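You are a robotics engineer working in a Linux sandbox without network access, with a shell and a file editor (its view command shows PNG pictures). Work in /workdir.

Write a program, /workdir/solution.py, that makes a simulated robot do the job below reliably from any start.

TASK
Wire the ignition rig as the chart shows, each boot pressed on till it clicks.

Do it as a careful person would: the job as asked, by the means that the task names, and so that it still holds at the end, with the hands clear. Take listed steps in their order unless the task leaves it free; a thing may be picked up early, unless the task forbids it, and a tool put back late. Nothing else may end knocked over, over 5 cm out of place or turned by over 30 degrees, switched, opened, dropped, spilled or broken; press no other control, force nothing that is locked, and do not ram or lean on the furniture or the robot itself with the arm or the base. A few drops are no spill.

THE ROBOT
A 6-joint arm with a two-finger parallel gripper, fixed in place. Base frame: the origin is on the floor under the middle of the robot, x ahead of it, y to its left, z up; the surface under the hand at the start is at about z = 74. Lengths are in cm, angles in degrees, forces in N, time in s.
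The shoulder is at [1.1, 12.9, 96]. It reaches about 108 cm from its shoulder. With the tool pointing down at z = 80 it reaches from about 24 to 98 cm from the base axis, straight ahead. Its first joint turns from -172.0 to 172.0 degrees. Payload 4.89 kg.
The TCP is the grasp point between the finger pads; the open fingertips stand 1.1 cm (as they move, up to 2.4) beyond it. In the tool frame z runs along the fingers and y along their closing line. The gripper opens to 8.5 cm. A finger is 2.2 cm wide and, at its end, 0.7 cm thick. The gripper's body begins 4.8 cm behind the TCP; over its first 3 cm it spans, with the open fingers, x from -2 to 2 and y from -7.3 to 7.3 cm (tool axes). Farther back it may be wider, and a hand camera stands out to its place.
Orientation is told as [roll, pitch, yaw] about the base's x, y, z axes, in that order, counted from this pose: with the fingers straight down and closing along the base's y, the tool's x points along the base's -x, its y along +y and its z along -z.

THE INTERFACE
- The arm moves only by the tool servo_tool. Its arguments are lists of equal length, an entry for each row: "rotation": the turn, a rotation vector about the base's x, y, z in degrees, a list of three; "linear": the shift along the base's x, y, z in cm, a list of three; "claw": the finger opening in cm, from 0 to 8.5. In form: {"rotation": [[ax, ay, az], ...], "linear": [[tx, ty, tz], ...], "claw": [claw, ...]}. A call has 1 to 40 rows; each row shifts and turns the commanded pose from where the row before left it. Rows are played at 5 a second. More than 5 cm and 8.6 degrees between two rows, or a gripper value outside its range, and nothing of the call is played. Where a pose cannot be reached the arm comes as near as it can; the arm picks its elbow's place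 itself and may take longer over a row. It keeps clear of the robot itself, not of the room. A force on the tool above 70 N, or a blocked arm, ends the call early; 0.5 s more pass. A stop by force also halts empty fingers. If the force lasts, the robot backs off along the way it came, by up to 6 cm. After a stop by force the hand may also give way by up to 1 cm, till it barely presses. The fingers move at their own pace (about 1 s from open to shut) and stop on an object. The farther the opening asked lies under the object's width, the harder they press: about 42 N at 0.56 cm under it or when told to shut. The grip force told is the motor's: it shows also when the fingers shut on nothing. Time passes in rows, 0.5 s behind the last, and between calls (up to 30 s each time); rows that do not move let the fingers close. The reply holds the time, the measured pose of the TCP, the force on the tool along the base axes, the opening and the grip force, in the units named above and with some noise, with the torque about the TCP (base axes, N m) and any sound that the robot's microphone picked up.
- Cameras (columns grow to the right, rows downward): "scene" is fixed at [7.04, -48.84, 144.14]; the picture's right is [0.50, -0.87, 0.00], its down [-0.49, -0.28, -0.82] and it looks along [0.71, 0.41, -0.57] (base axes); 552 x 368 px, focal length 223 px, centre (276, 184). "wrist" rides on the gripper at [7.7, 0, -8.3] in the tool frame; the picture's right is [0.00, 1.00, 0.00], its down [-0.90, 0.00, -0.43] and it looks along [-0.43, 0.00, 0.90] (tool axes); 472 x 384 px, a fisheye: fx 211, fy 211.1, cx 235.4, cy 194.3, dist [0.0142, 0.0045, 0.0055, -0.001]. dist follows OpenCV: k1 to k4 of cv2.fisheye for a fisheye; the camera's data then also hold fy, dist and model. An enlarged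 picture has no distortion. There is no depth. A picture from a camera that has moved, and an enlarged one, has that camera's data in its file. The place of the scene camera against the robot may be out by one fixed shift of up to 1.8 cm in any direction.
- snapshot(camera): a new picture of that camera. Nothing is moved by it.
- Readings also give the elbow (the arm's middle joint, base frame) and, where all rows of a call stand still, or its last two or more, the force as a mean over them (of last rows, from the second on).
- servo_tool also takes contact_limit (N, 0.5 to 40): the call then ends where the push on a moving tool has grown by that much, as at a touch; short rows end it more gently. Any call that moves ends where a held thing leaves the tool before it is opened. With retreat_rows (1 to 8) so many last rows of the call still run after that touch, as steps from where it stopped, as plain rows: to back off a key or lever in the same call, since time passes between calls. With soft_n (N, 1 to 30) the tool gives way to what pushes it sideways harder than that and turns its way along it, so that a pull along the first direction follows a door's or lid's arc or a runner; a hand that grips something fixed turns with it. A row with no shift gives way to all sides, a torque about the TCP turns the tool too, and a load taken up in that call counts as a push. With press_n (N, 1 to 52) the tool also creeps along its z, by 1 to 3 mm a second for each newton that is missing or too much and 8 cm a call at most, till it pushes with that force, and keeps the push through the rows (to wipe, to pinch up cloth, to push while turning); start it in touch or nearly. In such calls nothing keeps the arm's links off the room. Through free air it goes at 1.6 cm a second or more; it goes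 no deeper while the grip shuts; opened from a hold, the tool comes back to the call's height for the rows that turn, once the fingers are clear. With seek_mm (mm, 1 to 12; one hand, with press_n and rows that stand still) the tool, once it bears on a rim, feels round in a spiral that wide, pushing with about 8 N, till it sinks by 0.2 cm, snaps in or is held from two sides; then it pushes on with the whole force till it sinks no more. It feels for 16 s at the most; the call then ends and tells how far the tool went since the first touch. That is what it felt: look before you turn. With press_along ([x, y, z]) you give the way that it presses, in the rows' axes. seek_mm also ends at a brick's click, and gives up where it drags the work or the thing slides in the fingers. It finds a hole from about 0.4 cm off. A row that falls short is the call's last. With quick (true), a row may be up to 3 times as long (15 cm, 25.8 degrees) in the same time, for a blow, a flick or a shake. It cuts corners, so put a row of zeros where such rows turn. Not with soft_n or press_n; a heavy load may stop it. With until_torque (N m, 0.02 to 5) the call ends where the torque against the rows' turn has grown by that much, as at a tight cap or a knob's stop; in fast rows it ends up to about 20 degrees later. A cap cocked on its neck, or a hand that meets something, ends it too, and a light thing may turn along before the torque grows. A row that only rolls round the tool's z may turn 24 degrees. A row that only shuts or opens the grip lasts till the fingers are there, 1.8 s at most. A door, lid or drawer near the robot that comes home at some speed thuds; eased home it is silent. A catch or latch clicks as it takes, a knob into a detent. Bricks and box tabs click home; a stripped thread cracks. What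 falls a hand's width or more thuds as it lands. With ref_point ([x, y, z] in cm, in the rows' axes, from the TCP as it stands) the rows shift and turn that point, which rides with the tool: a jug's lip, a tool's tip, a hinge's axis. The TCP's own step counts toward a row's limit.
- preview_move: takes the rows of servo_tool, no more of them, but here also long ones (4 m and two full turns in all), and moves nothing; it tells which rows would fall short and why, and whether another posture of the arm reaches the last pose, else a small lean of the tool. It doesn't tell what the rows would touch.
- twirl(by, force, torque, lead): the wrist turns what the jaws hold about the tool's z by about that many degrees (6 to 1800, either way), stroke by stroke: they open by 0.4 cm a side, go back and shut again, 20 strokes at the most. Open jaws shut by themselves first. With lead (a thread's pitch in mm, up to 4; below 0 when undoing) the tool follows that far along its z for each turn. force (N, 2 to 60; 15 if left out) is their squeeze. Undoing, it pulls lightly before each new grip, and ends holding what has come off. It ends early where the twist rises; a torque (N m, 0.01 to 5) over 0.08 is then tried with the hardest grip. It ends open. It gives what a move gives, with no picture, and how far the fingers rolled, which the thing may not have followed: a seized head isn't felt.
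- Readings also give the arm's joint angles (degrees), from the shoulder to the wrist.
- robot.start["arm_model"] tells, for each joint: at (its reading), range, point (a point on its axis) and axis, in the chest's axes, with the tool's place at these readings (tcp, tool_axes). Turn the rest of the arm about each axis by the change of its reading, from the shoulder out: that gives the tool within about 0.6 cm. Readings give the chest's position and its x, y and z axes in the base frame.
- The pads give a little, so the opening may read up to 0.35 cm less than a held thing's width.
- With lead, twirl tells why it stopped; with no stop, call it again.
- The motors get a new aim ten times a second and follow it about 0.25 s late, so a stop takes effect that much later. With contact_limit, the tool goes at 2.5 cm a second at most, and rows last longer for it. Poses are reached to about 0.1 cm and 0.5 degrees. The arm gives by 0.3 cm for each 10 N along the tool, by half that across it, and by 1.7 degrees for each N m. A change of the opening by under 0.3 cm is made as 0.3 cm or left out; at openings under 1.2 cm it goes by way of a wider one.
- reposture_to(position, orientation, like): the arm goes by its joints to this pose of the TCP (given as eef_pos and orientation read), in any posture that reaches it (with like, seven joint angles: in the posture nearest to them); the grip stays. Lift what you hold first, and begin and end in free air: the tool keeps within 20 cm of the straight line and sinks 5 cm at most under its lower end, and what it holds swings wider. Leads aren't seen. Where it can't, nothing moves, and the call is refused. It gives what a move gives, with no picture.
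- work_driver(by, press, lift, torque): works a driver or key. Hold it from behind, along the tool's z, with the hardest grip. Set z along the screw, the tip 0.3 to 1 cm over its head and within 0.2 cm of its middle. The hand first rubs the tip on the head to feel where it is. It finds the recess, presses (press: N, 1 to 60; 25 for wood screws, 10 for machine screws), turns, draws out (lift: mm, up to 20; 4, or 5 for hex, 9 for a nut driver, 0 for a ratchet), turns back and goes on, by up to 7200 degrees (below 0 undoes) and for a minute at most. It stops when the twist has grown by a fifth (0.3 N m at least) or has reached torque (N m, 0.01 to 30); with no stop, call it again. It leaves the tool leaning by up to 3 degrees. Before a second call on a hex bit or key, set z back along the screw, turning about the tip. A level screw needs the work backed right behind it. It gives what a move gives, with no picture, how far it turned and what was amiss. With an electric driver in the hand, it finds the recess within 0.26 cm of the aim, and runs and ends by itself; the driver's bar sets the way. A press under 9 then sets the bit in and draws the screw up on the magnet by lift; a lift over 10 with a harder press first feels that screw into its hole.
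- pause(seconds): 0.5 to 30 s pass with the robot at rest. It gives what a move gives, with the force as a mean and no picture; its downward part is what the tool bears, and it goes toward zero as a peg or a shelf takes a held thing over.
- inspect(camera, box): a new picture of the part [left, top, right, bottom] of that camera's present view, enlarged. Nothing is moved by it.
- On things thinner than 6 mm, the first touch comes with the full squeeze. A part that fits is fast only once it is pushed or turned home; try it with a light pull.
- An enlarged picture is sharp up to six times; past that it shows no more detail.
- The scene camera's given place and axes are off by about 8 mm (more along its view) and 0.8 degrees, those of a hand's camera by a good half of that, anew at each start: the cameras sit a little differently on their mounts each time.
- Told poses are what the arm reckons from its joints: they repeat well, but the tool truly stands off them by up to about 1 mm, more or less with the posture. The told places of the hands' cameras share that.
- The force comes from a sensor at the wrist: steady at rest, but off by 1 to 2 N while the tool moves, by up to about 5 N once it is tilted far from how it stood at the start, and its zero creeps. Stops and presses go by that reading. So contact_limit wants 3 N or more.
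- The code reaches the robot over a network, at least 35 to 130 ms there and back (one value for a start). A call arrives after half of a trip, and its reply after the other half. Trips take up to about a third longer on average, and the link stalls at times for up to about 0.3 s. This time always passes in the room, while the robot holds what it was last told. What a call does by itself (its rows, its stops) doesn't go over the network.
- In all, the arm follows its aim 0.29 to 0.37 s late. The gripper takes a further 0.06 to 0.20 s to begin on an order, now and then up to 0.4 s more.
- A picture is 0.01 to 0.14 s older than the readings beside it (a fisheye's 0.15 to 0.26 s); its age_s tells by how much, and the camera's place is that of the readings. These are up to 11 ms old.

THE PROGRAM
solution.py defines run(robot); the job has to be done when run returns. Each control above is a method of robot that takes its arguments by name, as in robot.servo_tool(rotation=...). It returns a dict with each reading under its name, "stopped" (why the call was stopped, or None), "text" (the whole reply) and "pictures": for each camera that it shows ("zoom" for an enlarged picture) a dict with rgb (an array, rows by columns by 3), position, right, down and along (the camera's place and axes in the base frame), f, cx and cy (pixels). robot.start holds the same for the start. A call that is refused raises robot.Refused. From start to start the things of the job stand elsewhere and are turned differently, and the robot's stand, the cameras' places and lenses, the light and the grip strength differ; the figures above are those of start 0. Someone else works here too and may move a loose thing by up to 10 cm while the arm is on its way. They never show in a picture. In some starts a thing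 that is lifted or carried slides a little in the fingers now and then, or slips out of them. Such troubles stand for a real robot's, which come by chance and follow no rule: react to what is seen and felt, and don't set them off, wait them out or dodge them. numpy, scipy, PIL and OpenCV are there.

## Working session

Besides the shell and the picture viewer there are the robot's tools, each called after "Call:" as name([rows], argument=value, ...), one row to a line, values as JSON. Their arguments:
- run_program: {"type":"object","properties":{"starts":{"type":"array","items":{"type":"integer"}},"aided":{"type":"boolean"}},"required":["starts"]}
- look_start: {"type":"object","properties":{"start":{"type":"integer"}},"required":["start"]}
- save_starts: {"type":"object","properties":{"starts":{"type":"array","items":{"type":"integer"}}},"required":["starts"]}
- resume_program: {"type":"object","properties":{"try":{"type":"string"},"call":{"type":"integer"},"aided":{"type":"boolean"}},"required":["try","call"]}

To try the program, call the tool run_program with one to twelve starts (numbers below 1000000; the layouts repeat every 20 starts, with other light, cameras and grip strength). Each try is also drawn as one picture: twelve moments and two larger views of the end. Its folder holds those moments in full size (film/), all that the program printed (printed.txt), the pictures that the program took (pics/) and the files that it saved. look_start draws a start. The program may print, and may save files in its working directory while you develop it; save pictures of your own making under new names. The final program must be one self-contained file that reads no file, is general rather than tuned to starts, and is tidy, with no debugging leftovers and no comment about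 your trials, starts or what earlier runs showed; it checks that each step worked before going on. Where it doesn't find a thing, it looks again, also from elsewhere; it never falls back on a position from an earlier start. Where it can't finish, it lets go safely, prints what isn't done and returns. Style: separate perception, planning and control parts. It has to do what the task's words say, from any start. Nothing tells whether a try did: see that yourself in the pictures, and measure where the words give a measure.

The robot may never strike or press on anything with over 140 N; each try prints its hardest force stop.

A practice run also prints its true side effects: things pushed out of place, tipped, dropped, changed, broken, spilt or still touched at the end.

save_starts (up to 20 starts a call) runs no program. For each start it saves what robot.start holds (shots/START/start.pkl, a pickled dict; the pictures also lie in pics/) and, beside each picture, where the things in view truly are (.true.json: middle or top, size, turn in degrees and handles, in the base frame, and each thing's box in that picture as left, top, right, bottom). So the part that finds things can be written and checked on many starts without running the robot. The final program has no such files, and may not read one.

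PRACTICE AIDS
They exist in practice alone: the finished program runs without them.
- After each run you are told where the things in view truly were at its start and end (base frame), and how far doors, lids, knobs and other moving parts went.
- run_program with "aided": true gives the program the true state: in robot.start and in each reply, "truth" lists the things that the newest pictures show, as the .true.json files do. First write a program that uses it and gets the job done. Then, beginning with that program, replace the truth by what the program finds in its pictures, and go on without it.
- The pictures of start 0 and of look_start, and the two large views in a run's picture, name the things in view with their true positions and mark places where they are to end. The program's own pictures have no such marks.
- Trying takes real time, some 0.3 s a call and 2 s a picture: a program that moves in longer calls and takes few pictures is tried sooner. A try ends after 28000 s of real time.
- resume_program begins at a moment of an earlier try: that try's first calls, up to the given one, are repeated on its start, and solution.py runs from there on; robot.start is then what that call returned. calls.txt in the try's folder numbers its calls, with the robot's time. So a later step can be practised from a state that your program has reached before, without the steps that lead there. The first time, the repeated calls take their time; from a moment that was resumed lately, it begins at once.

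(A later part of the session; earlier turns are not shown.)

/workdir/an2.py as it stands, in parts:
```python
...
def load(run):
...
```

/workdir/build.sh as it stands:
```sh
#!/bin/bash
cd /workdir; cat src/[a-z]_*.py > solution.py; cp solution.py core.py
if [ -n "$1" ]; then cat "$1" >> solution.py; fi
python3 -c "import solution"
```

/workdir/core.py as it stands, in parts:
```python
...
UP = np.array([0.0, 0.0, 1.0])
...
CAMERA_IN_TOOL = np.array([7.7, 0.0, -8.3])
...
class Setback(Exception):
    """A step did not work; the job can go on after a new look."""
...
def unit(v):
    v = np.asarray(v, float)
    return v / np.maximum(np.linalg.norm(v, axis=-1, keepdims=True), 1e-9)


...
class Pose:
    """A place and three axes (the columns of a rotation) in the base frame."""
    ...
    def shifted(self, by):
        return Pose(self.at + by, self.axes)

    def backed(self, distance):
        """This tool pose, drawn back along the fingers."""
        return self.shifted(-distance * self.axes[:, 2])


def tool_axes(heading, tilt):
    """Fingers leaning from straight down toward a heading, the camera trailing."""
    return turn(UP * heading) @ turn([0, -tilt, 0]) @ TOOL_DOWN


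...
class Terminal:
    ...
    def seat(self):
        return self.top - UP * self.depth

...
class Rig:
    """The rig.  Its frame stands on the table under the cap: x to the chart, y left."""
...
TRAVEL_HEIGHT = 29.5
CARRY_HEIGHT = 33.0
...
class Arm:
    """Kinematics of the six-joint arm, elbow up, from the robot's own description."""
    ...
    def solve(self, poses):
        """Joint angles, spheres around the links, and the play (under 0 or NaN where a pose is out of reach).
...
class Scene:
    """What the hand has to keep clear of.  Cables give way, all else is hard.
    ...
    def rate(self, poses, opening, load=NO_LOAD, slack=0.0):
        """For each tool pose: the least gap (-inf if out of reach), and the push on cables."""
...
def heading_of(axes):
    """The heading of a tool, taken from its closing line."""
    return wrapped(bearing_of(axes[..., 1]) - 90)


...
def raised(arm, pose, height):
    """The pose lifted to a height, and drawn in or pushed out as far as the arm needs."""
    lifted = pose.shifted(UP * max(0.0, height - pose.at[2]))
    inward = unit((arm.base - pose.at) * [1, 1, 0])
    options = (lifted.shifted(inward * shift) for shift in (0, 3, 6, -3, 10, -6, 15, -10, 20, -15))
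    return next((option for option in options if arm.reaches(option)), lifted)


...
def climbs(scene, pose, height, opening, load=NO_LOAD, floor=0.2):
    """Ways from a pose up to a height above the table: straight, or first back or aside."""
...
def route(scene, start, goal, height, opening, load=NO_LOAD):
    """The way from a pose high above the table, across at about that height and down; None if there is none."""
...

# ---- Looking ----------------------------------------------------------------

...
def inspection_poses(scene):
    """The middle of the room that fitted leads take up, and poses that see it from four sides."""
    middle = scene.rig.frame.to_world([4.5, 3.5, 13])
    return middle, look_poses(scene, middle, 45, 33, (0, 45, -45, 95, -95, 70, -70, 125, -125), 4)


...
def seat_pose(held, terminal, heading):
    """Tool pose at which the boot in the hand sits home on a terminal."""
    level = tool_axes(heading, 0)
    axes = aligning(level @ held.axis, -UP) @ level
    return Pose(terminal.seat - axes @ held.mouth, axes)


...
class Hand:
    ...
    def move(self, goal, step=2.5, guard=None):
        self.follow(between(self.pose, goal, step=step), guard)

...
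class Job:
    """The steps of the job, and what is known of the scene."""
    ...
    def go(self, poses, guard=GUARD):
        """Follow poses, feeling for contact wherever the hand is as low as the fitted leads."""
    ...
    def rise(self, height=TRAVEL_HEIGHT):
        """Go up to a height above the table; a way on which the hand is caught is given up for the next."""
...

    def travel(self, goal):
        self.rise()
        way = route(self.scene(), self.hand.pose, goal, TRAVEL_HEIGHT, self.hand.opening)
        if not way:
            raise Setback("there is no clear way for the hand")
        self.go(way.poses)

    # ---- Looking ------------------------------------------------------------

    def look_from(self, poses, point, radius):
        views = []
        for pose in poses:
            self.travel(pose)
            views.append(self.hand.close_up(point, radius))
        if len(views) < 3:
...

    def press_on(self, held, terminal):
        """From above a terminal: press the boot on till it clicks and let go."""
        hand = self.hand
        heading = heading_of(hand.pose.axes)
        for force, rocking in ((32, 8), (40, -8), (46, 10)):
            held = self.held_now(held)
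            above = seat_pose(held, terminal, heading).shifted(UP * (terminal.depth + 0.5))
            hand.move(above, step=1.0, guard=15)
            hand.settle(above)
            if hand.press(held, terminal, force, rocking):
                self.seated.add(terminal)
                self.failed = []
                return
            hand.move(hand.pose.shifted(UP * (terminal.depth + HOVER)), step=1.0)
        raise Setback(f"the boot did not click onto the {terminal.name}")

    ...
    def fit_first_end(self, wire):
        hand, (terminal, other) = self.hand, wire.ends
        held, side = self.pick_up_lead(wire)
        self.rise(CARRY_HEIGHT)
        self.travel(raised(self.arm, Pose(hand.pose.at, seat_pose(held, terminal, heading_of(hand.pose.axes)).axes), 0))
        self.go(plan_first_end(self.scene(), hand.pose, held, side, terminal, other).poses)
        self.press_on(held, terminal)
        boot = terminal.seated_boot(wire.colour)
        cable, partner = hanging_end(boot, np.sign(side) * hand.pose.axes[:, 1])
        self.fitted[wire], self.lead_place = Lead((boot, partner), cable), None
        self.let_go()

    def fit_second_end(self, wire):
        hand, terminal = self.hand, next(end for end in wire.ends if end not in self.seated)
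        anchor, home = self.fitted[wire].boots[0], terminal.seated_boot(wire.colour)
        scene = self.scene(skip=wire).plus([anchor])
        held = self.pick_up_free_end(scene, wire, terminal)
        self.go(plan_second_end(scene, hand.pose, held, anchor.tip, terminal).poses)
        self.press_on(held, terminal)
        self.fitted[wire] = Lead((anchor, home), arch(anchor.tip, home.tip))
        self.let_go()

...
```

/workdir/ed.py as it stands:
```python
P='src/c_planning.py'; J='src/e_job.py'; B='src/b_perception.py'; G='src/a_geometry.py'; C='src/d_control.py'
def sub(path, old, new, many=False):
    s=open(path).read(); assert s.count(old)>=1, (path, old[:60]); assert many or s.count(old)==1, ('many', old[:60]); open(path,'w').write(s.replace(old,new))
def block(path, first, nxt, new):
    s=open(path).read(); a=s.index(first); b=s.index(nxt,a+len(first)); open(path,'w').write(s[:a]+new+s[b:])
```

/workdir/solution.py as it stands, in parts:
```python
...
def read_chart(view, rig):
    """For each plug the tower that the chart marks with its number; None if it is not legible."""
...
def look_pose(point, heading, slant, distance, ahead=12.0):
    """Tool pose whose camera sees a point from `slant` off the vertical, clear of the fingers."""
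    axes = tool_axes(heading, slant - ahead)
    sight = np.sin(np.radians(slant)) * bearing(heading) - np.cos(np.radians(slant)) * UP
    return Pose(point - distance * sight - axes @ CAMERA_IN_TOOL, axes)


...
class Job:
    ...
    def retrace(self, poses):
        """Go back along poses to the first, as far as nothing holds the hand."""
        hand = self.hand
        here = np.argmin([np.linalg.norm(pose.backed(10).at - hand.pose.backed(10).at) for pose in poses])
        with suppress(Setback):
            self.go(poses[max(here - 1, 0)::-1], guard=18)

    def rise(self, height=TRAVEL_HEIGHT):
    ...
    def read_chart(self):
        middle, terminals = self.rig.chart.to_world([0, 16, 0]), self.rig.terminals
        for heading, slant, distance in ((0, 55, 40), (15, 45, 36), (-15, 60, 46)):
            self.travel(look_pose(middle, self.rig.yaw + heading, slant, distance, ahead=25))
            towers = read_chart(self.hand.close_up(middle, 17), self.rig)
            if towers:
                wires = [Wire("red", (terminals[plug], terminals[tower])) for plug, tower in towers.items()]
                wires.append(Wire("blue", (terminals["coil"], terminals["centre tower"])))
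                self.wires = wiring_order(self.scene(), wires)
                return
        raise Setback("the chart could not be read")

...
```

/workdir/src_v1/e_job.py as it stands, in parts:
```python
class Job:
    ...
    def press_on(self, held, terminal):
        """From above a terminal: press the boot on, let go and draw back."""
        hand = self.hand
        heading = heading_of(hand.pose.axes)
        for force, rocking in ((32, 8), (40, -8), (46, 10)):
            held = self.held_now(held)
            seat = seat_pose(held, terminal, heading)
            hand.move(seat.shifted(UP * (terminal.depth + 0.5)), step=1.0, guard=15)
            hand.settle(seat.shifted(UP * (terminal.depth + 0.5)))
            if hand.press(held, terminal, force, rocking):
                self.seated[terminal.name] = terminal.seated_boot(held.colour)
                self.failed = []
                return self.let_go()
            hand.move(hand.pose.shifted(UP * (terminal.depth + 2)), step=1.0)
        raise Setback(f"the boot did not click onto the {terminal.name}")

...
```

View /workdir/runs/037_start126/film.png

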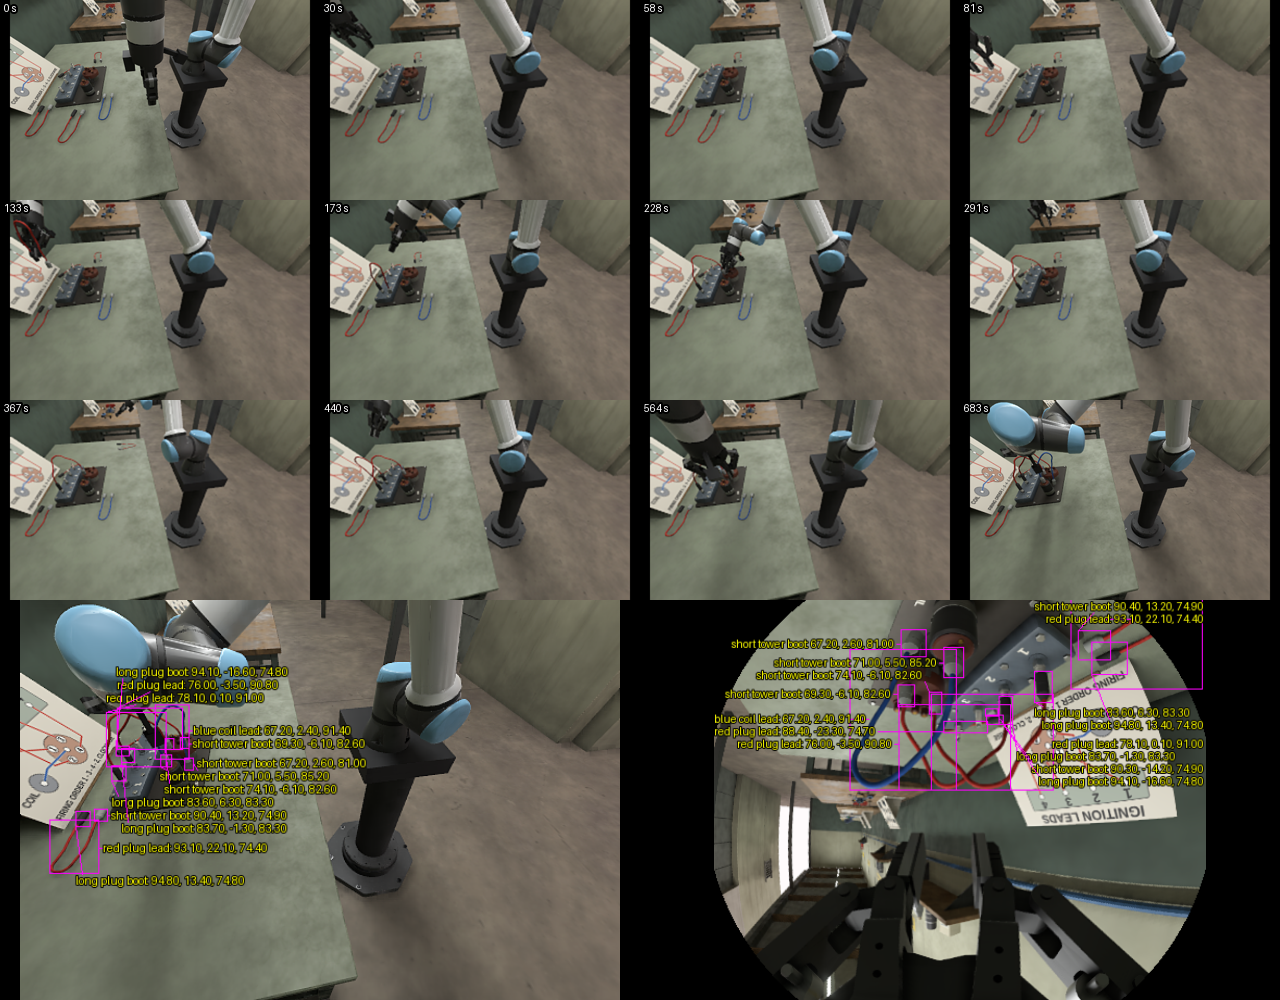

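```bash
cd /workdir && cat > t8.py <<'EOF'
import glob, json, sys, pickle
from core import *
arm = Arm(pickle.load(open('shots/17/start.pkl', 'rb')))
cam = np.column_stack([[0, 1, 0], unit([-0.9, 0, -0.43]), unit([-0.43, 0, 0.9])])
d = json.load(open('runs/037_start126/pics/295_zoom.json')); axes = np.column_stack([d['right'], d['down'], d['along']]) @ cam.T
p = Pose(np.array(d['position']) - axes @ CAMERA_IN_TOOL, axes).shifted(-3.4 * UP).backed(5)
rig = Rig([71.7, -8.5, 74], 0); T = rig.terminals
scene = Scene(arm, rig, (), np.zeros((0, 3)))
for w in climbs(scene, p, TRAVEL_HEIGHT, 2.8, floor=-5):
    J, _, play = arm.solve(w.poses); print(round(w.cost, 1), w.poses[-1].at.round(1), J[-1].round(0), play[::2].round(1))
EOF
python3 t8.py
cat > dev_prev.py <<'EOF'


def run(robot):
    print(robot.start['eef_pos'], robot.start['orientation'], robot.start['joint angles'])
    robot.start["pictures"] = robot.snapshot(camera="wrist")["pictures"]
    job = Job(robot); job.rig = Rig([71.7, -8.5, 74], 0)
    print(job.arm.solve([job.hand.pose])[::2], job.scene().rate([job.hand.pose], 2.8, slack=99))
EOF
./build.sh dev_prev.py
```

```text
0.2 [ 68.6   9.5 103.5] [  9.  18.  97. 131. 126.  65.] [7. 7. 7. 7.]
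0.2 [ 67.4  11.7 103.5] [ 12.  17.  98. 129. 127.  68.] [7.  6.9 6.9 6.9 6.9]
0.2 [ 66.2  13.9 103.5] [ 14.  17.  98. 127. 127.  70.] [7.  6.9 6.9 6.9 6.9]
0.2 [ 64.6  16.6 103.5] [ 17.  17.  98. 124. 128.  74.] [7.  6.9 6.9 6.9 6.9]
0.2 [ 66.7  13.  103.5] [ 13.  17.  98. 128. 127.  69.] [7.  6.9 6.9 6.9 6.9 6.9]
0.2 [ 64.7  16.5 103.5] [ 17.  17.  98. 124. 128.  74.] [7.  6.9 6.9 6.9 6.9 6.9]
0.2 [ 69.3  14.4 103.5] [ 14.  21.  92. 125. 127.  70.] [7.  6.9 6.9 6.9 6.9]
0.2 [ 64.1  11.5 103.5] [ 12.  13. 103. 130. 127.  68.] [7.  6.9 6.9 6.9 6.9]
```

Call:
resume_program(try="runs/037_start126", call=265)

```text
start 126: the program ran to its end; ended at 658 s after 1 calls; force stops 0; side effects: none; picture: runs/038_start126/film.png
truly, at the start (base frame, cm): blue coil lead middle [61.3, 18.8, 74.4]; short tower boot middle [58.3, 10.1, 74.9], turned -85.0 degrees; short tower boot middle [62.7, 9.8, 74.9], turned -114.0 degrees; red plug lead middle [76.6, 28.2, 74.4]; short tower boot middle [72.6, 19.8, 74.9], turned -97.0 degrees; long plug boot middle [77.0, 19.3, 74.8], turned -103.0 degrees; red plug lead middle [93.1, 22.1, 74.4]; short tower boot middle [90.4, 13.2, 74.9], turned -88.0 degrees; long plug boot middle [94.8, 13.4, 74.8], turned -94.0 degrees; red plug lead middle [73.4, -40.5, 74.4]; short tower boot middle [69.9, -31.9, 74.9], turned -76.0 degrees; long plug boot middle [74.3, -31.7, 74.8], turned -30.0 degrees; red plug lead middle [88.4, -23.3, 74.7]; long plug boot middle [94.1, -16.6, 74.8], turned -66.0 degrees
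truly, at the end (base frame, cm): blue coil lead middle [67.2, 2.4, 91.4]; short tower boot middle [71.0, 5.5, 85.2], turned 119.0 degrees; short tower boot middle [67.2, 2.6, 81.0], turned 120.0 degrees; red plug lead middle [78.1, 0.1, 91.0]; short tower boot middle [74.1, -6.1, 82.6], turned 23.0 degrees; long plug boot middle [83.6, 6.3, 83.3], turned -104.0 degrees; red plug lead middle [93.1, 22.1, 74.4]; short tower boot middle [90.4, 13.2, 74.9], turned -88.0 degrees; long plug boot middle [94.8, 13.4, 74.8], turned -94.0 degrees; red plug lead middle [76.0, -3.5, 90.8]; short tower boot middle [69.3, -6.1, 82.6], turned -15.0 degrees; long plug boot middle [83.7, -1.3, 83.3], turned 88.0 degrees; red plug lead middle [88.4, -23.3, 74.7]; short tower boot middle [90.3, -14.2, 74.9], turned -120.0 degrees; long plug boot middle [94.1, -16.6, 74.8], turned -66.0 degrees
[68.01, 10.93, 103.44] [-0.5, -57.4, -60.7] [15.9, 22.5, 0.0, 101.7, 143.4, 145.3, 66.8]
(array([[ 15.91521316,  22.50358475, 101.73731971, 143.33739443,
        145.24106866,  66.82922037]]), array([-2.60521377])) (array([16.88168716]), array([0.]))
```

```bash
cd /workdir && cat > /tmp/e.py <<'EOF'
from ed import *
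block(J, "    def travel(self, goal):", "    # ---- Looking", '''    def travel(self, goal):
        """Go up, across and to a pose; if there is no way from where the hand is, it is first set upright."""
        hand = self.hand
        self.rise()
        way = route(self.scene(), hand.pose, goal, TRAVEL_HEIGHT, hand.opening)
        if not way:
            upright = Pose(hand.pose.at, tool_axes(heading_of(hand.pose.axes), 0))
            hand.move(raised(self.arm, upright, self.rig.table + CARRY_HEIGHT + 3), guard=self.GUARD)
            way = route(self.scene(), hand.pose, goal, TRAVEL_HEIGHT, hand.opening)
        if not way:
            raise Setback("there is no clear way for the hand")
        self.go(way.poses)

''')
sub(J, "    def press_on(self, held, terminal):", "    def press_on(self, scene, held, terminal):")
sub(J, """            above = seat_pose(held, terminal, heading).shifted(UP * (terminal.depth + 0.5))
""", """            seat = seat_pose(held, terminal, heading)
            if scene.rate([seat], hand.opening, slack=5)[0][0] < -0.4:
                raise Setback("the boot has slid too far in the fingers")
            above = seat.shifted(UP * (terminal.depth + 0.5))
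""")
sub(J, """side, terminal, other).poses)
        self.press_on(held, terminal)""", """side, terminal, other).poses)
        self.press_on(self.scene(), held, terminal)""")
sub(J, """anchor.tip, terminal).poses)
        self.press_on(held, terminal)""", """anchor.tip, terminal).poses)
        self.press_on(scene, held, terminal)""")
EOF
PYTHONPATH=. python3 /tmp/e.py && ./build.sh && python3 - <<'EOF'
import cv2, numpy as np
run='runs/037_start126/pics/'
cv2.imwrite('m1.png', np.hstack([cv2.resize(cv2.imread(run+f'{n}_zoom.png'),(400,400)) for n in (281,287,295)]))
EOF
```

```text
(no output)
```

View /workdir/m1.png

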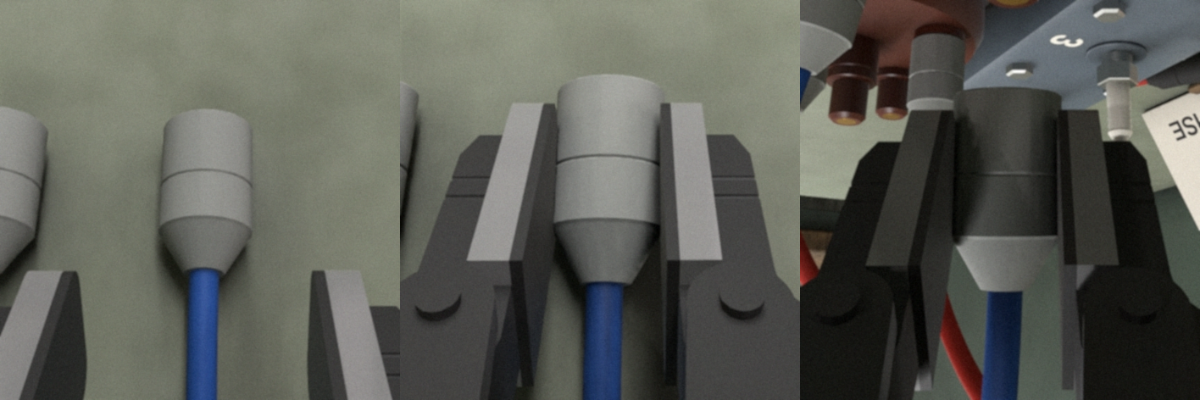

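```bash
cd /workdir && cat > dev_prev.py <<'EOF'


def run(robot):
    robot.start["pictures"] = robot.snapshot(camera="wrist")["pictures"]
    job = Job(robot); job.rig = Rig([71.7, -8.5, 74], 0)
    for pose in inspection_poses(job.scene())[1]:
        job.travel(pose); print(job.hand.pose.at, pose.at.round(1))
EOF
./build.sh dev_prev.py
```

```text
(no output)
```

Call:
resume_program(try="runs/037_start126", call=265)

```text
start 126: the program ran to its end; ended at 671 s after 6 calls; force stops 0; side effects: none; picture: runs/039_start126/film.png
truly, at the start (base frame, cm): blue coil lead middle [61.3, 18.8, 74.4]; short tower boot middle [58.3, 10.1, 74.9], turned -85.0 degrees; short tower boot middle [62.7, 9.8, 74.9], turned -114.0 degrees; red plug lead middle [76.6, 28.2, 74.4]; short tower boot middle [72.6, 19.8, 74.9], turned -97.0 degrees; long plug boot middle [77.0, 19.3, 74.8], turned -103.0 degrees; red plug lead middle [93.1, 22.1, 74.4]; short tower boot middle [90.4, 13.2, 74.9], turned -88.0 degrees; long plug boot middle [94.8, 13.4, 74.8], turned -94.0 degrees; red plug lead middle [73.4, -40.5, 74.4]; short tower boot middle [69.9, -31.9, 74.9], turned -76.0 degrees; long plug boot middle [74.3, -31.7, 74.8], turned -30.0 degrees; red plug lead middle [88.4, -23.3, 74.7]; long plug boot middle [94.1, -16.6, 74.8], turned -66.0 degrees
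truly, at the end (base frame, cm): blue coil lead middle [67.2, 2.4, 91.4]; short tower boot middle [71.0, 5.5, 85.2], turned 119.0 degrees; short tower boot middle [67.2, 2.6, 81.0], turned 120.0 degrees; red plug lead middle [78.1, 0.1, 91.0]; short tower boot middle [74.1, -6.1, 82.6], turned 23.0 degrees; long plug boot middle [83.6, 6.3, 83.3], turned -104.0 degrees; red plug lead middle [93.1, 22.1, 74.4]; short tower boot middle [90.4, 13.2, 74.9], turned -88.0 degrees; long plug boot middle [94.8, 13.4, 74.8], turned -94.0 degrees; red plug lead middle [76.0, -3.5, 90.8]; short tower boot middle [69.3, -6.1, 82.6], turned -15.0 degrees; long plug boot middle [83.7, -1.3, 83.3], turned 88.0 degrees; red plug lead middle [88.4, -23.3, 74.7]; short tower boot middle [90.3, -14.2, 74.9], turned -120.0 degrees; long plug boot middle [94.1, -16.6, 74.8], turned -66.0 degrees
[ 68.14   4.37 107.62] [ 68.1   4.3 107.6]
[ 63.85  -4.12 107.51] [ 63.9  -4.1 107.6]
[ 66.84 -13.11 107.58] [ 66.9 -13.1 107.6]
[ 76.42 -17.4  107.57] [ 76.4 -17.4 107.6]
```

```bash
cd /workdir && cat > /tmp/e.py <<'EOF'
from ed import *
sub(J, """            self.travel(look_pose(middle, self.rig.yaw + heading, slant, distance, ahead=25))
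            towers = read_chart(""", """            with suppress(Setback):
                self.travel(look_pose(middle, self.rig.yaw + heading, slant, distance, ahead=25))
            towers = read_chart(""")
EOF
PYTHONPATH=. python3 /tmp/e.py && ./build.sh && awk 'length>120{print FILENAME":"FNR}' solution.py; tail -2 solution.py; cp solution.py final_v3.py
```

```text
    for wire in job.unfinished():
        print(f"Not done: {wire}.")
```

Call:
run_program(starts=[146,120,127,134,135,136,138,139], aided=false)

```text
start 146: the program ran to its end; ended at 1350 s after 518 calls; force stops 0; side effects: none; picture: runs/040_start146/film.png
truly, at the start (base frame, cm): blue coil lead middle [61.3, 18.8, 74.4]; short tower boot middle [58.3, 10.2, 74.9], turned -85.0 degrees; short tower boot middle [62.7, 9.8, 74.9], turned -114.0 degrees; red plug lead middle [76.6, 28.2, 74.4]; short tower boot middle [72.6, 19.8, 74.9], turned -97.0 degrees; long plug boot middle [77.0, 19.4, 74.8], turned -103.0 degrees; red plug lead middle [93.1, 22.1, 74.4]; short tower boot middle [90.4, 13.2, 74.9], turned -88.0 degrees; long plug boot middle [94.8, 13.4, 74.8], turned -94.0 degrees; red plug lead middle [73.4, -40.5, 74.4]; short tower boot middle [69.9, -31.9, 74.9], turned -76.0 degrees; long plug boot middle [74.3, -31.7, 74.8], turned -30.0 degrees; red plug lead middle [88.4, -23.3, 74.7]; long plug boot middle [94.1, -16.6, 74.8], turned -66.0 degrees
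truly, at the end (base frame, cm): blue coil lead middle [72.3, -2.0, 92.8]; short tower boot middle [71.0, 5.5, 85.2], turned 121.0 degrees; short tower boot middle [71.7, -8.5, 83.8], turned -169.0 degrees; red plug lead middle [78.4, 0.5, 91.0]; short tower boot middle [74.1, -6.1, 82.6], turned -88.0 degrees; long plug boot middle [83.7, 6.3, 83.3], turned -72.0 degrees; red plug lead middle [76.5, -13.1, 91.1]; short tower boot middle [69.4, -10.8, 82.6], turned -117.0 degrees; long plug boot middle [83.7, -16.4, 83.3], turned -104.0 degrees; red plug lead middle [78.5, -11.8, 90.4]; short tower boot middle [74.1, -10.8, 82.6], turned -82.0 degrees; long plug boot middle [83.7, -8.9, 83.3], turned 75.0 degrees; red plug lead middle [76.0, -3.2, 90.8]; short tower boot middle [69.4, -6.1, 82.6], turned -12.0 degrees; long plug boot middle [83.7, -1.2, 83.3], turned 78.0 degrees

start 120: the program ran to its end; ended at 1114 s after 470 calls; force stops 0; side effects: none; picture: runs/040_start120/film.png
truly, at the start (base frame, cm): blue coil lead middle [50.3, 14.7, 74.4]; short tower boot middle [45.5, 6.9, 74.9], turned -97.0 degrees; short tower boot middle [49.7, 5.6, 74.9], turned -126.0 degrees; red plug lead middle [68.1, 24.3, 74.4]; short tower boot middle [69.0, 15.0, 74.9], turned -66.0 degrees; long plug boot middle [73.0, 16.9, 74.8], turned -71.0 degrees; red plug lead middle [80.4, 24.9, 74.4]; short tower boot middle [79.3, 15.7, 74.9], turned -78.0 degrees; long plug boot middle [83.6, 16.6, 74.8], turned -84.0 degrees; red plug lead middle [64.8, -45.2, 74.4]; short tower boot middle [66.2, -36.1, 74.9], turned -107.0 degrees; long plug boot middle [70.1, -38.1, 74.8], turned -61.0 degrees; red plug lead middle [88.7, -32.7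, 74.4]; short tower boot middle [86.1, -23.8, 74.9], turned -83.0 degrees; long plug boot middle [90.6, -24.0, 74.8], turned -36.0 degrees
truly, at the end (base frame, cm): blue coil lead middle [67.4, -6.9, 92.8]; short tower boot middle [66.0, 0.5, 85.2], turned 121.0 degrees; short tower boot middle [66.7, -13.5, 83.8], turned -170.0 degrees; red plug lead middle [71.6, -7.4, 90.9]; short tower boot middle [64.4, -11.1, 82.6], turned -28.0 degrees; long plug boot middle [78.7, -6.2, 83.3], turned -89.0 degrees; red plug lead middle [73.5, -14.6, 91.6]; short tower boot middle [69.0, -15.9, 82.7], turned -58.0 degrees; long plug boot middle [78.7, -13.8, 83.3], turned -74.0 degrees; red plug lead middle [72.7, -5.0, 90.8]; short tower boot middle [69.1, -11.1, 82.6], turned 10.0 degrees; long plug boot middle [78.7, 1.4, 83.3], turned -104.0 degrees; red plug lead middle [71.4, -18.3, 90.8]; short tower boot middle [64.4, -15.8, 82.6], turned -62.0 degrees; long plug boot middle [78.7, -21.4, 83.3], turned 13.0 degrees

start 127: the program ran to its end; ended at 1655 s after 606 calls; force stops 0; side effects: none; picture: runs/040_start127/film.png
truly, at the start (base frame, cm): blue coil lead middle [55.9, 24.1, 74.4]; short tower boot middle [56.1, 15.0, 74.9], turned -64.0 degrees; short tower boot middle [60.3, 16.2, 74.9], turned -94.0 degrees; red plug lead middle [68.2, 19.1, 74.4]; short tower boot middle [65.7, 10.1, 74.9], turned -86.0 degrees; long plug boot middle [70.1, 10.4, 74.8], turned -92.0 degrees; red plug lead middle [87.3, 16.4, 74.4]; short tower boot middle [80.9, 9.7, 74.9], turned -115.0 degrees; long plug boot middle [84.9, 7.9, 74.8], turned -121.0 degrees; red plug lead middle [55.0, -41.9, 74.4]; short tower boot middle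 [55.3, -32.6, 74.9], turned -101.0 degrees; long plug boot middle [59.4, -34.2, 74.8], turned -54.0 degrees; red plug lead middle [68.8, -40.8, 74.4]; short tower boot middle [71.0, -31.8, 74.9], turned -112.0 degrees; long plug boot middle [74.7, -34.2, 74.8], turned -66.0 degrees
truly, at the end (base frame, cm): blue coil lead middle [62.3, -7.1, 92.4]; short tower boot middle [61.7, -13.5, 83.8], turned -11.0 degrees; short tower boot middle [61.0, 0.5, 85.2], turned -149.0 degrees; red plug lead middle [66.4, -8.0, 91.0]; short tower boot middle [59.4, -11.1, 82.6], turned -158.0 degrees; long plug boot middle [73.7, -6.3, 83.3], turned -88.0 degrees; red plug lead middle [68.9, -5.2, 91.0]; short tower boot middle [64.1, -11.1, 82.6], turned 16.0 degrees; long plug boot middle [73.7, 1.4, 83.3], turned -59.0 degrees; red plug lead middle [69.2, -17.1, 89.4]; short tower boot middle [64.1, -15.8, 82.6], turned -70.0 degrees; long plug boot middle [73.6, -13.8, 83.3], turned 61.0 degrees; red plug lead middle [65.8, -19.3, 90.7]; short tower boot middle [59.4, -15.8, 82.6], turned -123.0 degrees; long plug boot middle [73.7, -21.4, 83.3], turned 104.0 degrees
Trying again: there is no room to lay a lead down.
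Trying again: there is no room to lay a lead down.
Trying again: there is no room to lay a lead down.
Trying again: there is no room to lay a lead down.
Trying again: there is no room to lay a lead down.
Trying again: there is no room to lay a lead down.

start 134: the program ran to its end; ended at 1236 s after 472 calls; force stops 0; side effects: none; picture: runs/040_start134/film.png
truly, at the start (base frame, cm): blue coil lead middle [51.3, 14.1, 74.4]; short tower boot middle [49.7, 5.1, 74.9], turned -76.0 degrees; short tower boot middle [54.0, 5.4, 74.9], turned -105.0 degrees; red plug lead middle [72.9, 17.2, 74.8]; short tower boot middle [65.3, 11.8, 74.9], turned -57.0 degrees; long plug boot middle [68.9, 9.3, 74.8], turned -36.0 degrees; red plug lead middle [76.4, 19.8, 74.6]; short tower boot middle [76.7, 10.5, 75.0], turned -76.0 degrees; long plug boot middle [80.1, 12.0, 74.8], turned -3.0 degrees; red plug lead middle [53.0, -49.3, 74.4]; short tower boot middle [50.7, -40.3, 74.9], turned -84.0 degrees; long plug boot middle [55.1, -40.7, 74.8], turned -38.0 degrees; red plug lead middle [84.4, -47.9, 74.4]; short tower boot middle [78.4, -40.9, 74.9], turned -58.0 degrees; long plug boot middle [82.6, -39.3, 74.8], turned -12.0 degrees
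truly, at the end (base frame, cm): blue coil lead middle [61.9, -12.0, 92.6]; short tower boot middle [61.7, -18.5, 83.8], turned -4.0 degrees; short tower boot middle [61.0, -4.5, 85.2], turned -118.0 degrees; red plug lead middle [68.6, -19.4, 91.6]; short tower boot middle [64.1, -20.8, 82.6], turned -70.0 degrees; long plug boot middle [73.7, -18.8, 83.3], turned -71.0 degrees; red plug lead middle [66.1, -23.0, 90.8]; short tower boot middle [59.4, -20.9, 82.6], turned -49.0 degrees; long plug boot middle [73.6, -26.4, 83.3], turned 15.0 degrees; red plug lead middle [69.0, -10.1, 91.0]; short tower boot middle [64.1, -16.1, 82.6], turned 9.0 degrees; long plug boot middle [73.7, -3.6, 83.3], turned -105.0 degrees; red plug lead middle [66.5, -14.2, 90.8]; short tower boot middle [59.4, -16.2, 82.6], turned -10.0 degrees; long plug boot middle [73.7, -11.3, 83.3], turned 90.0 degrees

start 135: the program ran to its end; ended at 1106 s after 451 calls; force stops 0; side effects: none; picture: runs/040_start135/film.png
truly, at the start (base frame, cm): blue coil lead middle [55.4, 22.7, 74.4]; short tower boot middle [55.9, 13.6, 74.9], turned -63.0 degrees; short tower boot middle [60.1, 14.9, 74.9], turned -92.0 degrees; red plug lead middle [69.0, 21.9, 74.4]; short tower boot middle [70.9, 12.8, 74.9], turned -59.0 degrees; long plug boot middle [74.7, 15.1, 74.8], turned -65.0 degrees; red plug lead middle [82.9, 21.5, 74.4]; short tower boot middle [82.9, 12.2, 74.9], turned -71.0 degrees; long plug boot middle [87.1, 13.7, 74.8], turned -76.0 degrees; red plug lead middle [62.7, -39.2, 74.4]; short tower boot middle [64.7, -30.2, 74.9], turned -112.0 degrees; long plug boot middle [68.5, -32.5, 74.8], turned -65.0 degrees; red plug lead middle [72.6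, -47.0, 74.4]; short tower boot middle [74.6, -37.9, 74.9], turned -111.0 degrees; long plug boot middle [78.4, -40.2, 74.8], turned -65.0 degrees
truly, at the end (base frame, cm): blue coil lead middle [67.2, -7.0, 92.8]; short tower boot middle [66.0, 0.5, 85.2], turned 120.0 degrees; short tower boot middle [66.7, -13.5, 83.8], turned -179.0 degrees; red plug lead middle [73.6, -14.7, 91.6]; short tower boot middle [69.0, -15.8, 82.6], turned -81.0 degrees; long plug boot middle [78.7, -13.9, 83.3], turned -90.0 degrees; red plug lead middle [71.5, -18.2, 91.1]; short tower boot middle [64.4, -15.8, 82.6], turned -117.0 degrees; long plug boot middle [78.7, -21.5, 83.3], turned -105.0 degrees; red plug lead middle [73.8, -5.0, 91.0]; short tower boot middle [69.1, -11.1, 82.6], turned 8.0 degrees; long plug boot middle [78.7, 1.4, 83.3], turned -105.0 degrees; red plug lead middle [71.4, -9.1, 90.7]; short tower boot middle [64.4, -11.1, 82.6], turned -13.0 degrees; long plug boot middle [78.7, -6.3, 83.3], turned 104.0 degrees

start 136: the program ran to its end; ended at 1119 s after 458 calls; force stops 0; side effects: none; picture: runs/040_start136/film.png
truly, at the start (base frame, cm): blue coil lead middle [42.7, 13.0, 74.4]; short tower boot middle [38.7, 4.8, 74.9], turned -91.0 degrees; short tower boot middle [43.0, 3.9, 74.9], turned -121.0 degrees; red plug lead middle [58.9, 20.5, 74.4]; short tower boot middle [59.9, 11.2, 74.9], turned -65.0 degrees; long plug boot middle [63.9, 13.1, 74.8], turned -71.0 degrees; red plug lead middle [74.8, 25.6, 74.4]; short tower boot middle [70.3, 17.5, 74.9], turned -100.0 degrees; long plug boot middle [74.7, 16.7, 74.8], turned -106.0 degrees; red plug lead middle [53.1, -43.1, 74.4]; short tower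 boot middle [47.7, -35.7, 74.9], turned -63.0 degrees; long plug boot middle [51.9, -34.4, 74.8], turned -16.0 degrees; red plug lead middle [70.2, -39.7, 74.4]; short tower boot middle [65.1, -32.0, 74.9], turned -66.0 degrees; long plug boot middle [69.4, -30.9, 74.8], turned -19.0 degrees
truly, at the end (base frame, cm): blue coil lead middle [57.3, -7.1, 92.4]; short tower boot middle [56.7, -13.5, 83.8], turned -10.0 degrees; short tower boot middle [56.0, 0.5, 85.2], turned -150.0 degrees; red plug lead middle [63.3, -4.4, 91.0]; short tower boot middle [59.1, -11.1, 82.6], turned -86.0 degrees; long plug boot middle [68.7, 1.4, 83.3], turned -61.0 degrees; red plug lead middle [61.6, -17.9, 91.1]; short tower boot middle [54.4, -15.8, 82.6], turned -114.0 degrees; long plug boot middle [68.7, -21.4, 83.3], turned -90.0 degrees; red plug lead middle [60.9, -8.3, 90.8]; short tower boot middle [54.4, -11.2, 82.6], turned -60.0 degrees; long plug boot middle [68.7, -6.3, 83.3], turned 75.0 degrees; red plug lead middle [64.1, -16.9, 89.6]; short tower boot middle [59.1, -15.9, 82.6], turned -73.0 degrees; long plug boot middle [68.7, -13.8, 83.3], turned 60.0 degrees

start 138: the program ran to its end; ended at 1207 s after 475 calls; force stops 0; side effects: none; picture: runs/040_start138/film.png
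truly, at the start (base frame, cm): blue coil lead middle [43.1, 25.1, 74.7]; short tower boot middle [37.9, 17.8, 74.9], turned 158.0 degrees; short tower boot middle [40.0, 16.8, 75.0], turned -177.0 degrees; red plug lead middle [48.0, 24.3, 74.7]; short tower boot middle [47.8, 15.1, 74.9], turned -171.0 degrees; long plug boot middle [50.3, 16.0, 74.8], turned -149.0 degrees; red plug lead middle [72.3, 19.0, 74.4]; short tower boot middle [75.0, 10.0, 74.9], turned -54.0 degrees; long plug boot middle [78.5, 12.7, 74.8], turned -60.0 degrees; red plug lead middle [47.9, -26.6, 74.4]; short tower boot middle [40.6, -21.0, 74.9], turned -46.0 degrees; long plug boot middle [44.3, -18.5, 74.8], turned 0.0 degrees; red plug lead middle [59.4, -34.9, 74.4]; short tower boot middle [59.0, -25.6, 74.9], turned -96.0 degrees; long plug boot middle [63.2, -26.9, 74.8], turned -50.0 degrees
truly, at the end (base frame, cm): blue coil lead middle [57.5, -2.2, 92.6]; short tower boot middle [56.0, 5.5, 85.2], turned 61.0 degrees; short tower boot middle [56.7, -8.5, 83.8], turned -175.0 degrees; red plug lead middle [63.6, -9.4, 91.6]; short tower boot middle [59.1, -10.8, 82.6], turned -71.0 degrees; long plug boot middle [68.7, -8.8, 83.3], turned -73.0 degrees; red plug lead middle [61.6, -13.0, 91.1]; short tower boot middle [54.4, -10.8, 82.6], turned -131.0 degrees; long plug boot middle [68.7, -16.5, 83.3], turned -89.0 degrees; red plug lead middle [61.4, -4.1, 90.9]; short tower boot middle [54.4, -6.2, 82.6], turned -49.0 degrees; long plug boot middle [68.7, -1.3, 83.3], turned 89.0 degrees; red plug lead middle [64.0, 0.0, 91.0]; short tower boot middle [59.1, -6.1, 82.6], turned 7.0 degrees; long plug boot middle [68.7, 6.4, 83.3], turned -106.0 degrees

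start 139: the program ran to its end; ended at 1125 s after 453 calls; force stops 0; side effects: none; picture: runs/040_start139/film.png
truly, at the start (base frame, cm): blue coil lead middle [45.3, 24.8, 74.4]; short tower boot middle [42.3, 16.2, 74.9], turned -85.0 degrees; short tower boot middle [46.7, 15.8, 74.9], turned -114.0 degrees; red plug lead middle [64.2, 29.5, 74.4]; short tower boot middle [64.1, 20.2, 74.9], turned -72.0 degrees; long plug boot middle [68.3, 21.6, 74.8], turned -78.0 degrees; red plug lead middle [74.9, 27.9, 74.4]; short tower boot middle [74.9, 18.6, 74.9], turned -71.0 degrees; long plug boot middle [79.1, 20.1, 74.8], turned -77.0 degrees; red plug lead middle [54.4, -25.4, 74.7]; short tower boot middle [47.6, -19.1, 74.9], turned -159.0 degrees; long plug boot middle [51.6, -17.0, 74.8], turned -82.0 degrees; red plug lead middle [68.7, -39.9, 74.4]; short tower boot middle [70.5, -30.8, 74.9], turned -110.0 degrees; long plug boot middle [74.3, -33.0, 74.8], turned -63.0 degrees
truly, at the end (base frame, cm): blue coil lead middle [62.0, -2.0, 92.6]; short tower boot middle [61.7, -8.5, 83.8], turned -5.0 degrees; short tower boot middle [61.0, 5.5, 85.2], turned -124.0 degrees; red plug lead middle [68.3, 0.6, 91.0]; short tower boot middle [64.1, -6.1, 82.6], turned -87.0 degrees; long plug boot middle [73.7, 6.4, 83.3], turned -59.0 degrees; red plug lead middle [66.5, -13.1, 91.1]; short tower boot middle [59.4, -10.8, 82.6], turned -106.0 degrees; long plug boot middle [73.7, -16.4, 83.3], turned -90.0 degrees; red plug lead middle [66.0, -3.6, 90.7]; short tower boot middle [59.4, -6.1, 82.6], turned -19.0 degrees; long plug boot middle [73.7, -1.2, 83.3], turned 73.0 degrees; red plug lead middle [68.4, -11.6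, 90.5]; short tower boot middle [64.1, -10.8, 82.6], turned -71.0 degrees; long plug boot middle [73.7, -8.8, 83.3], turned 60.0 degrees
```

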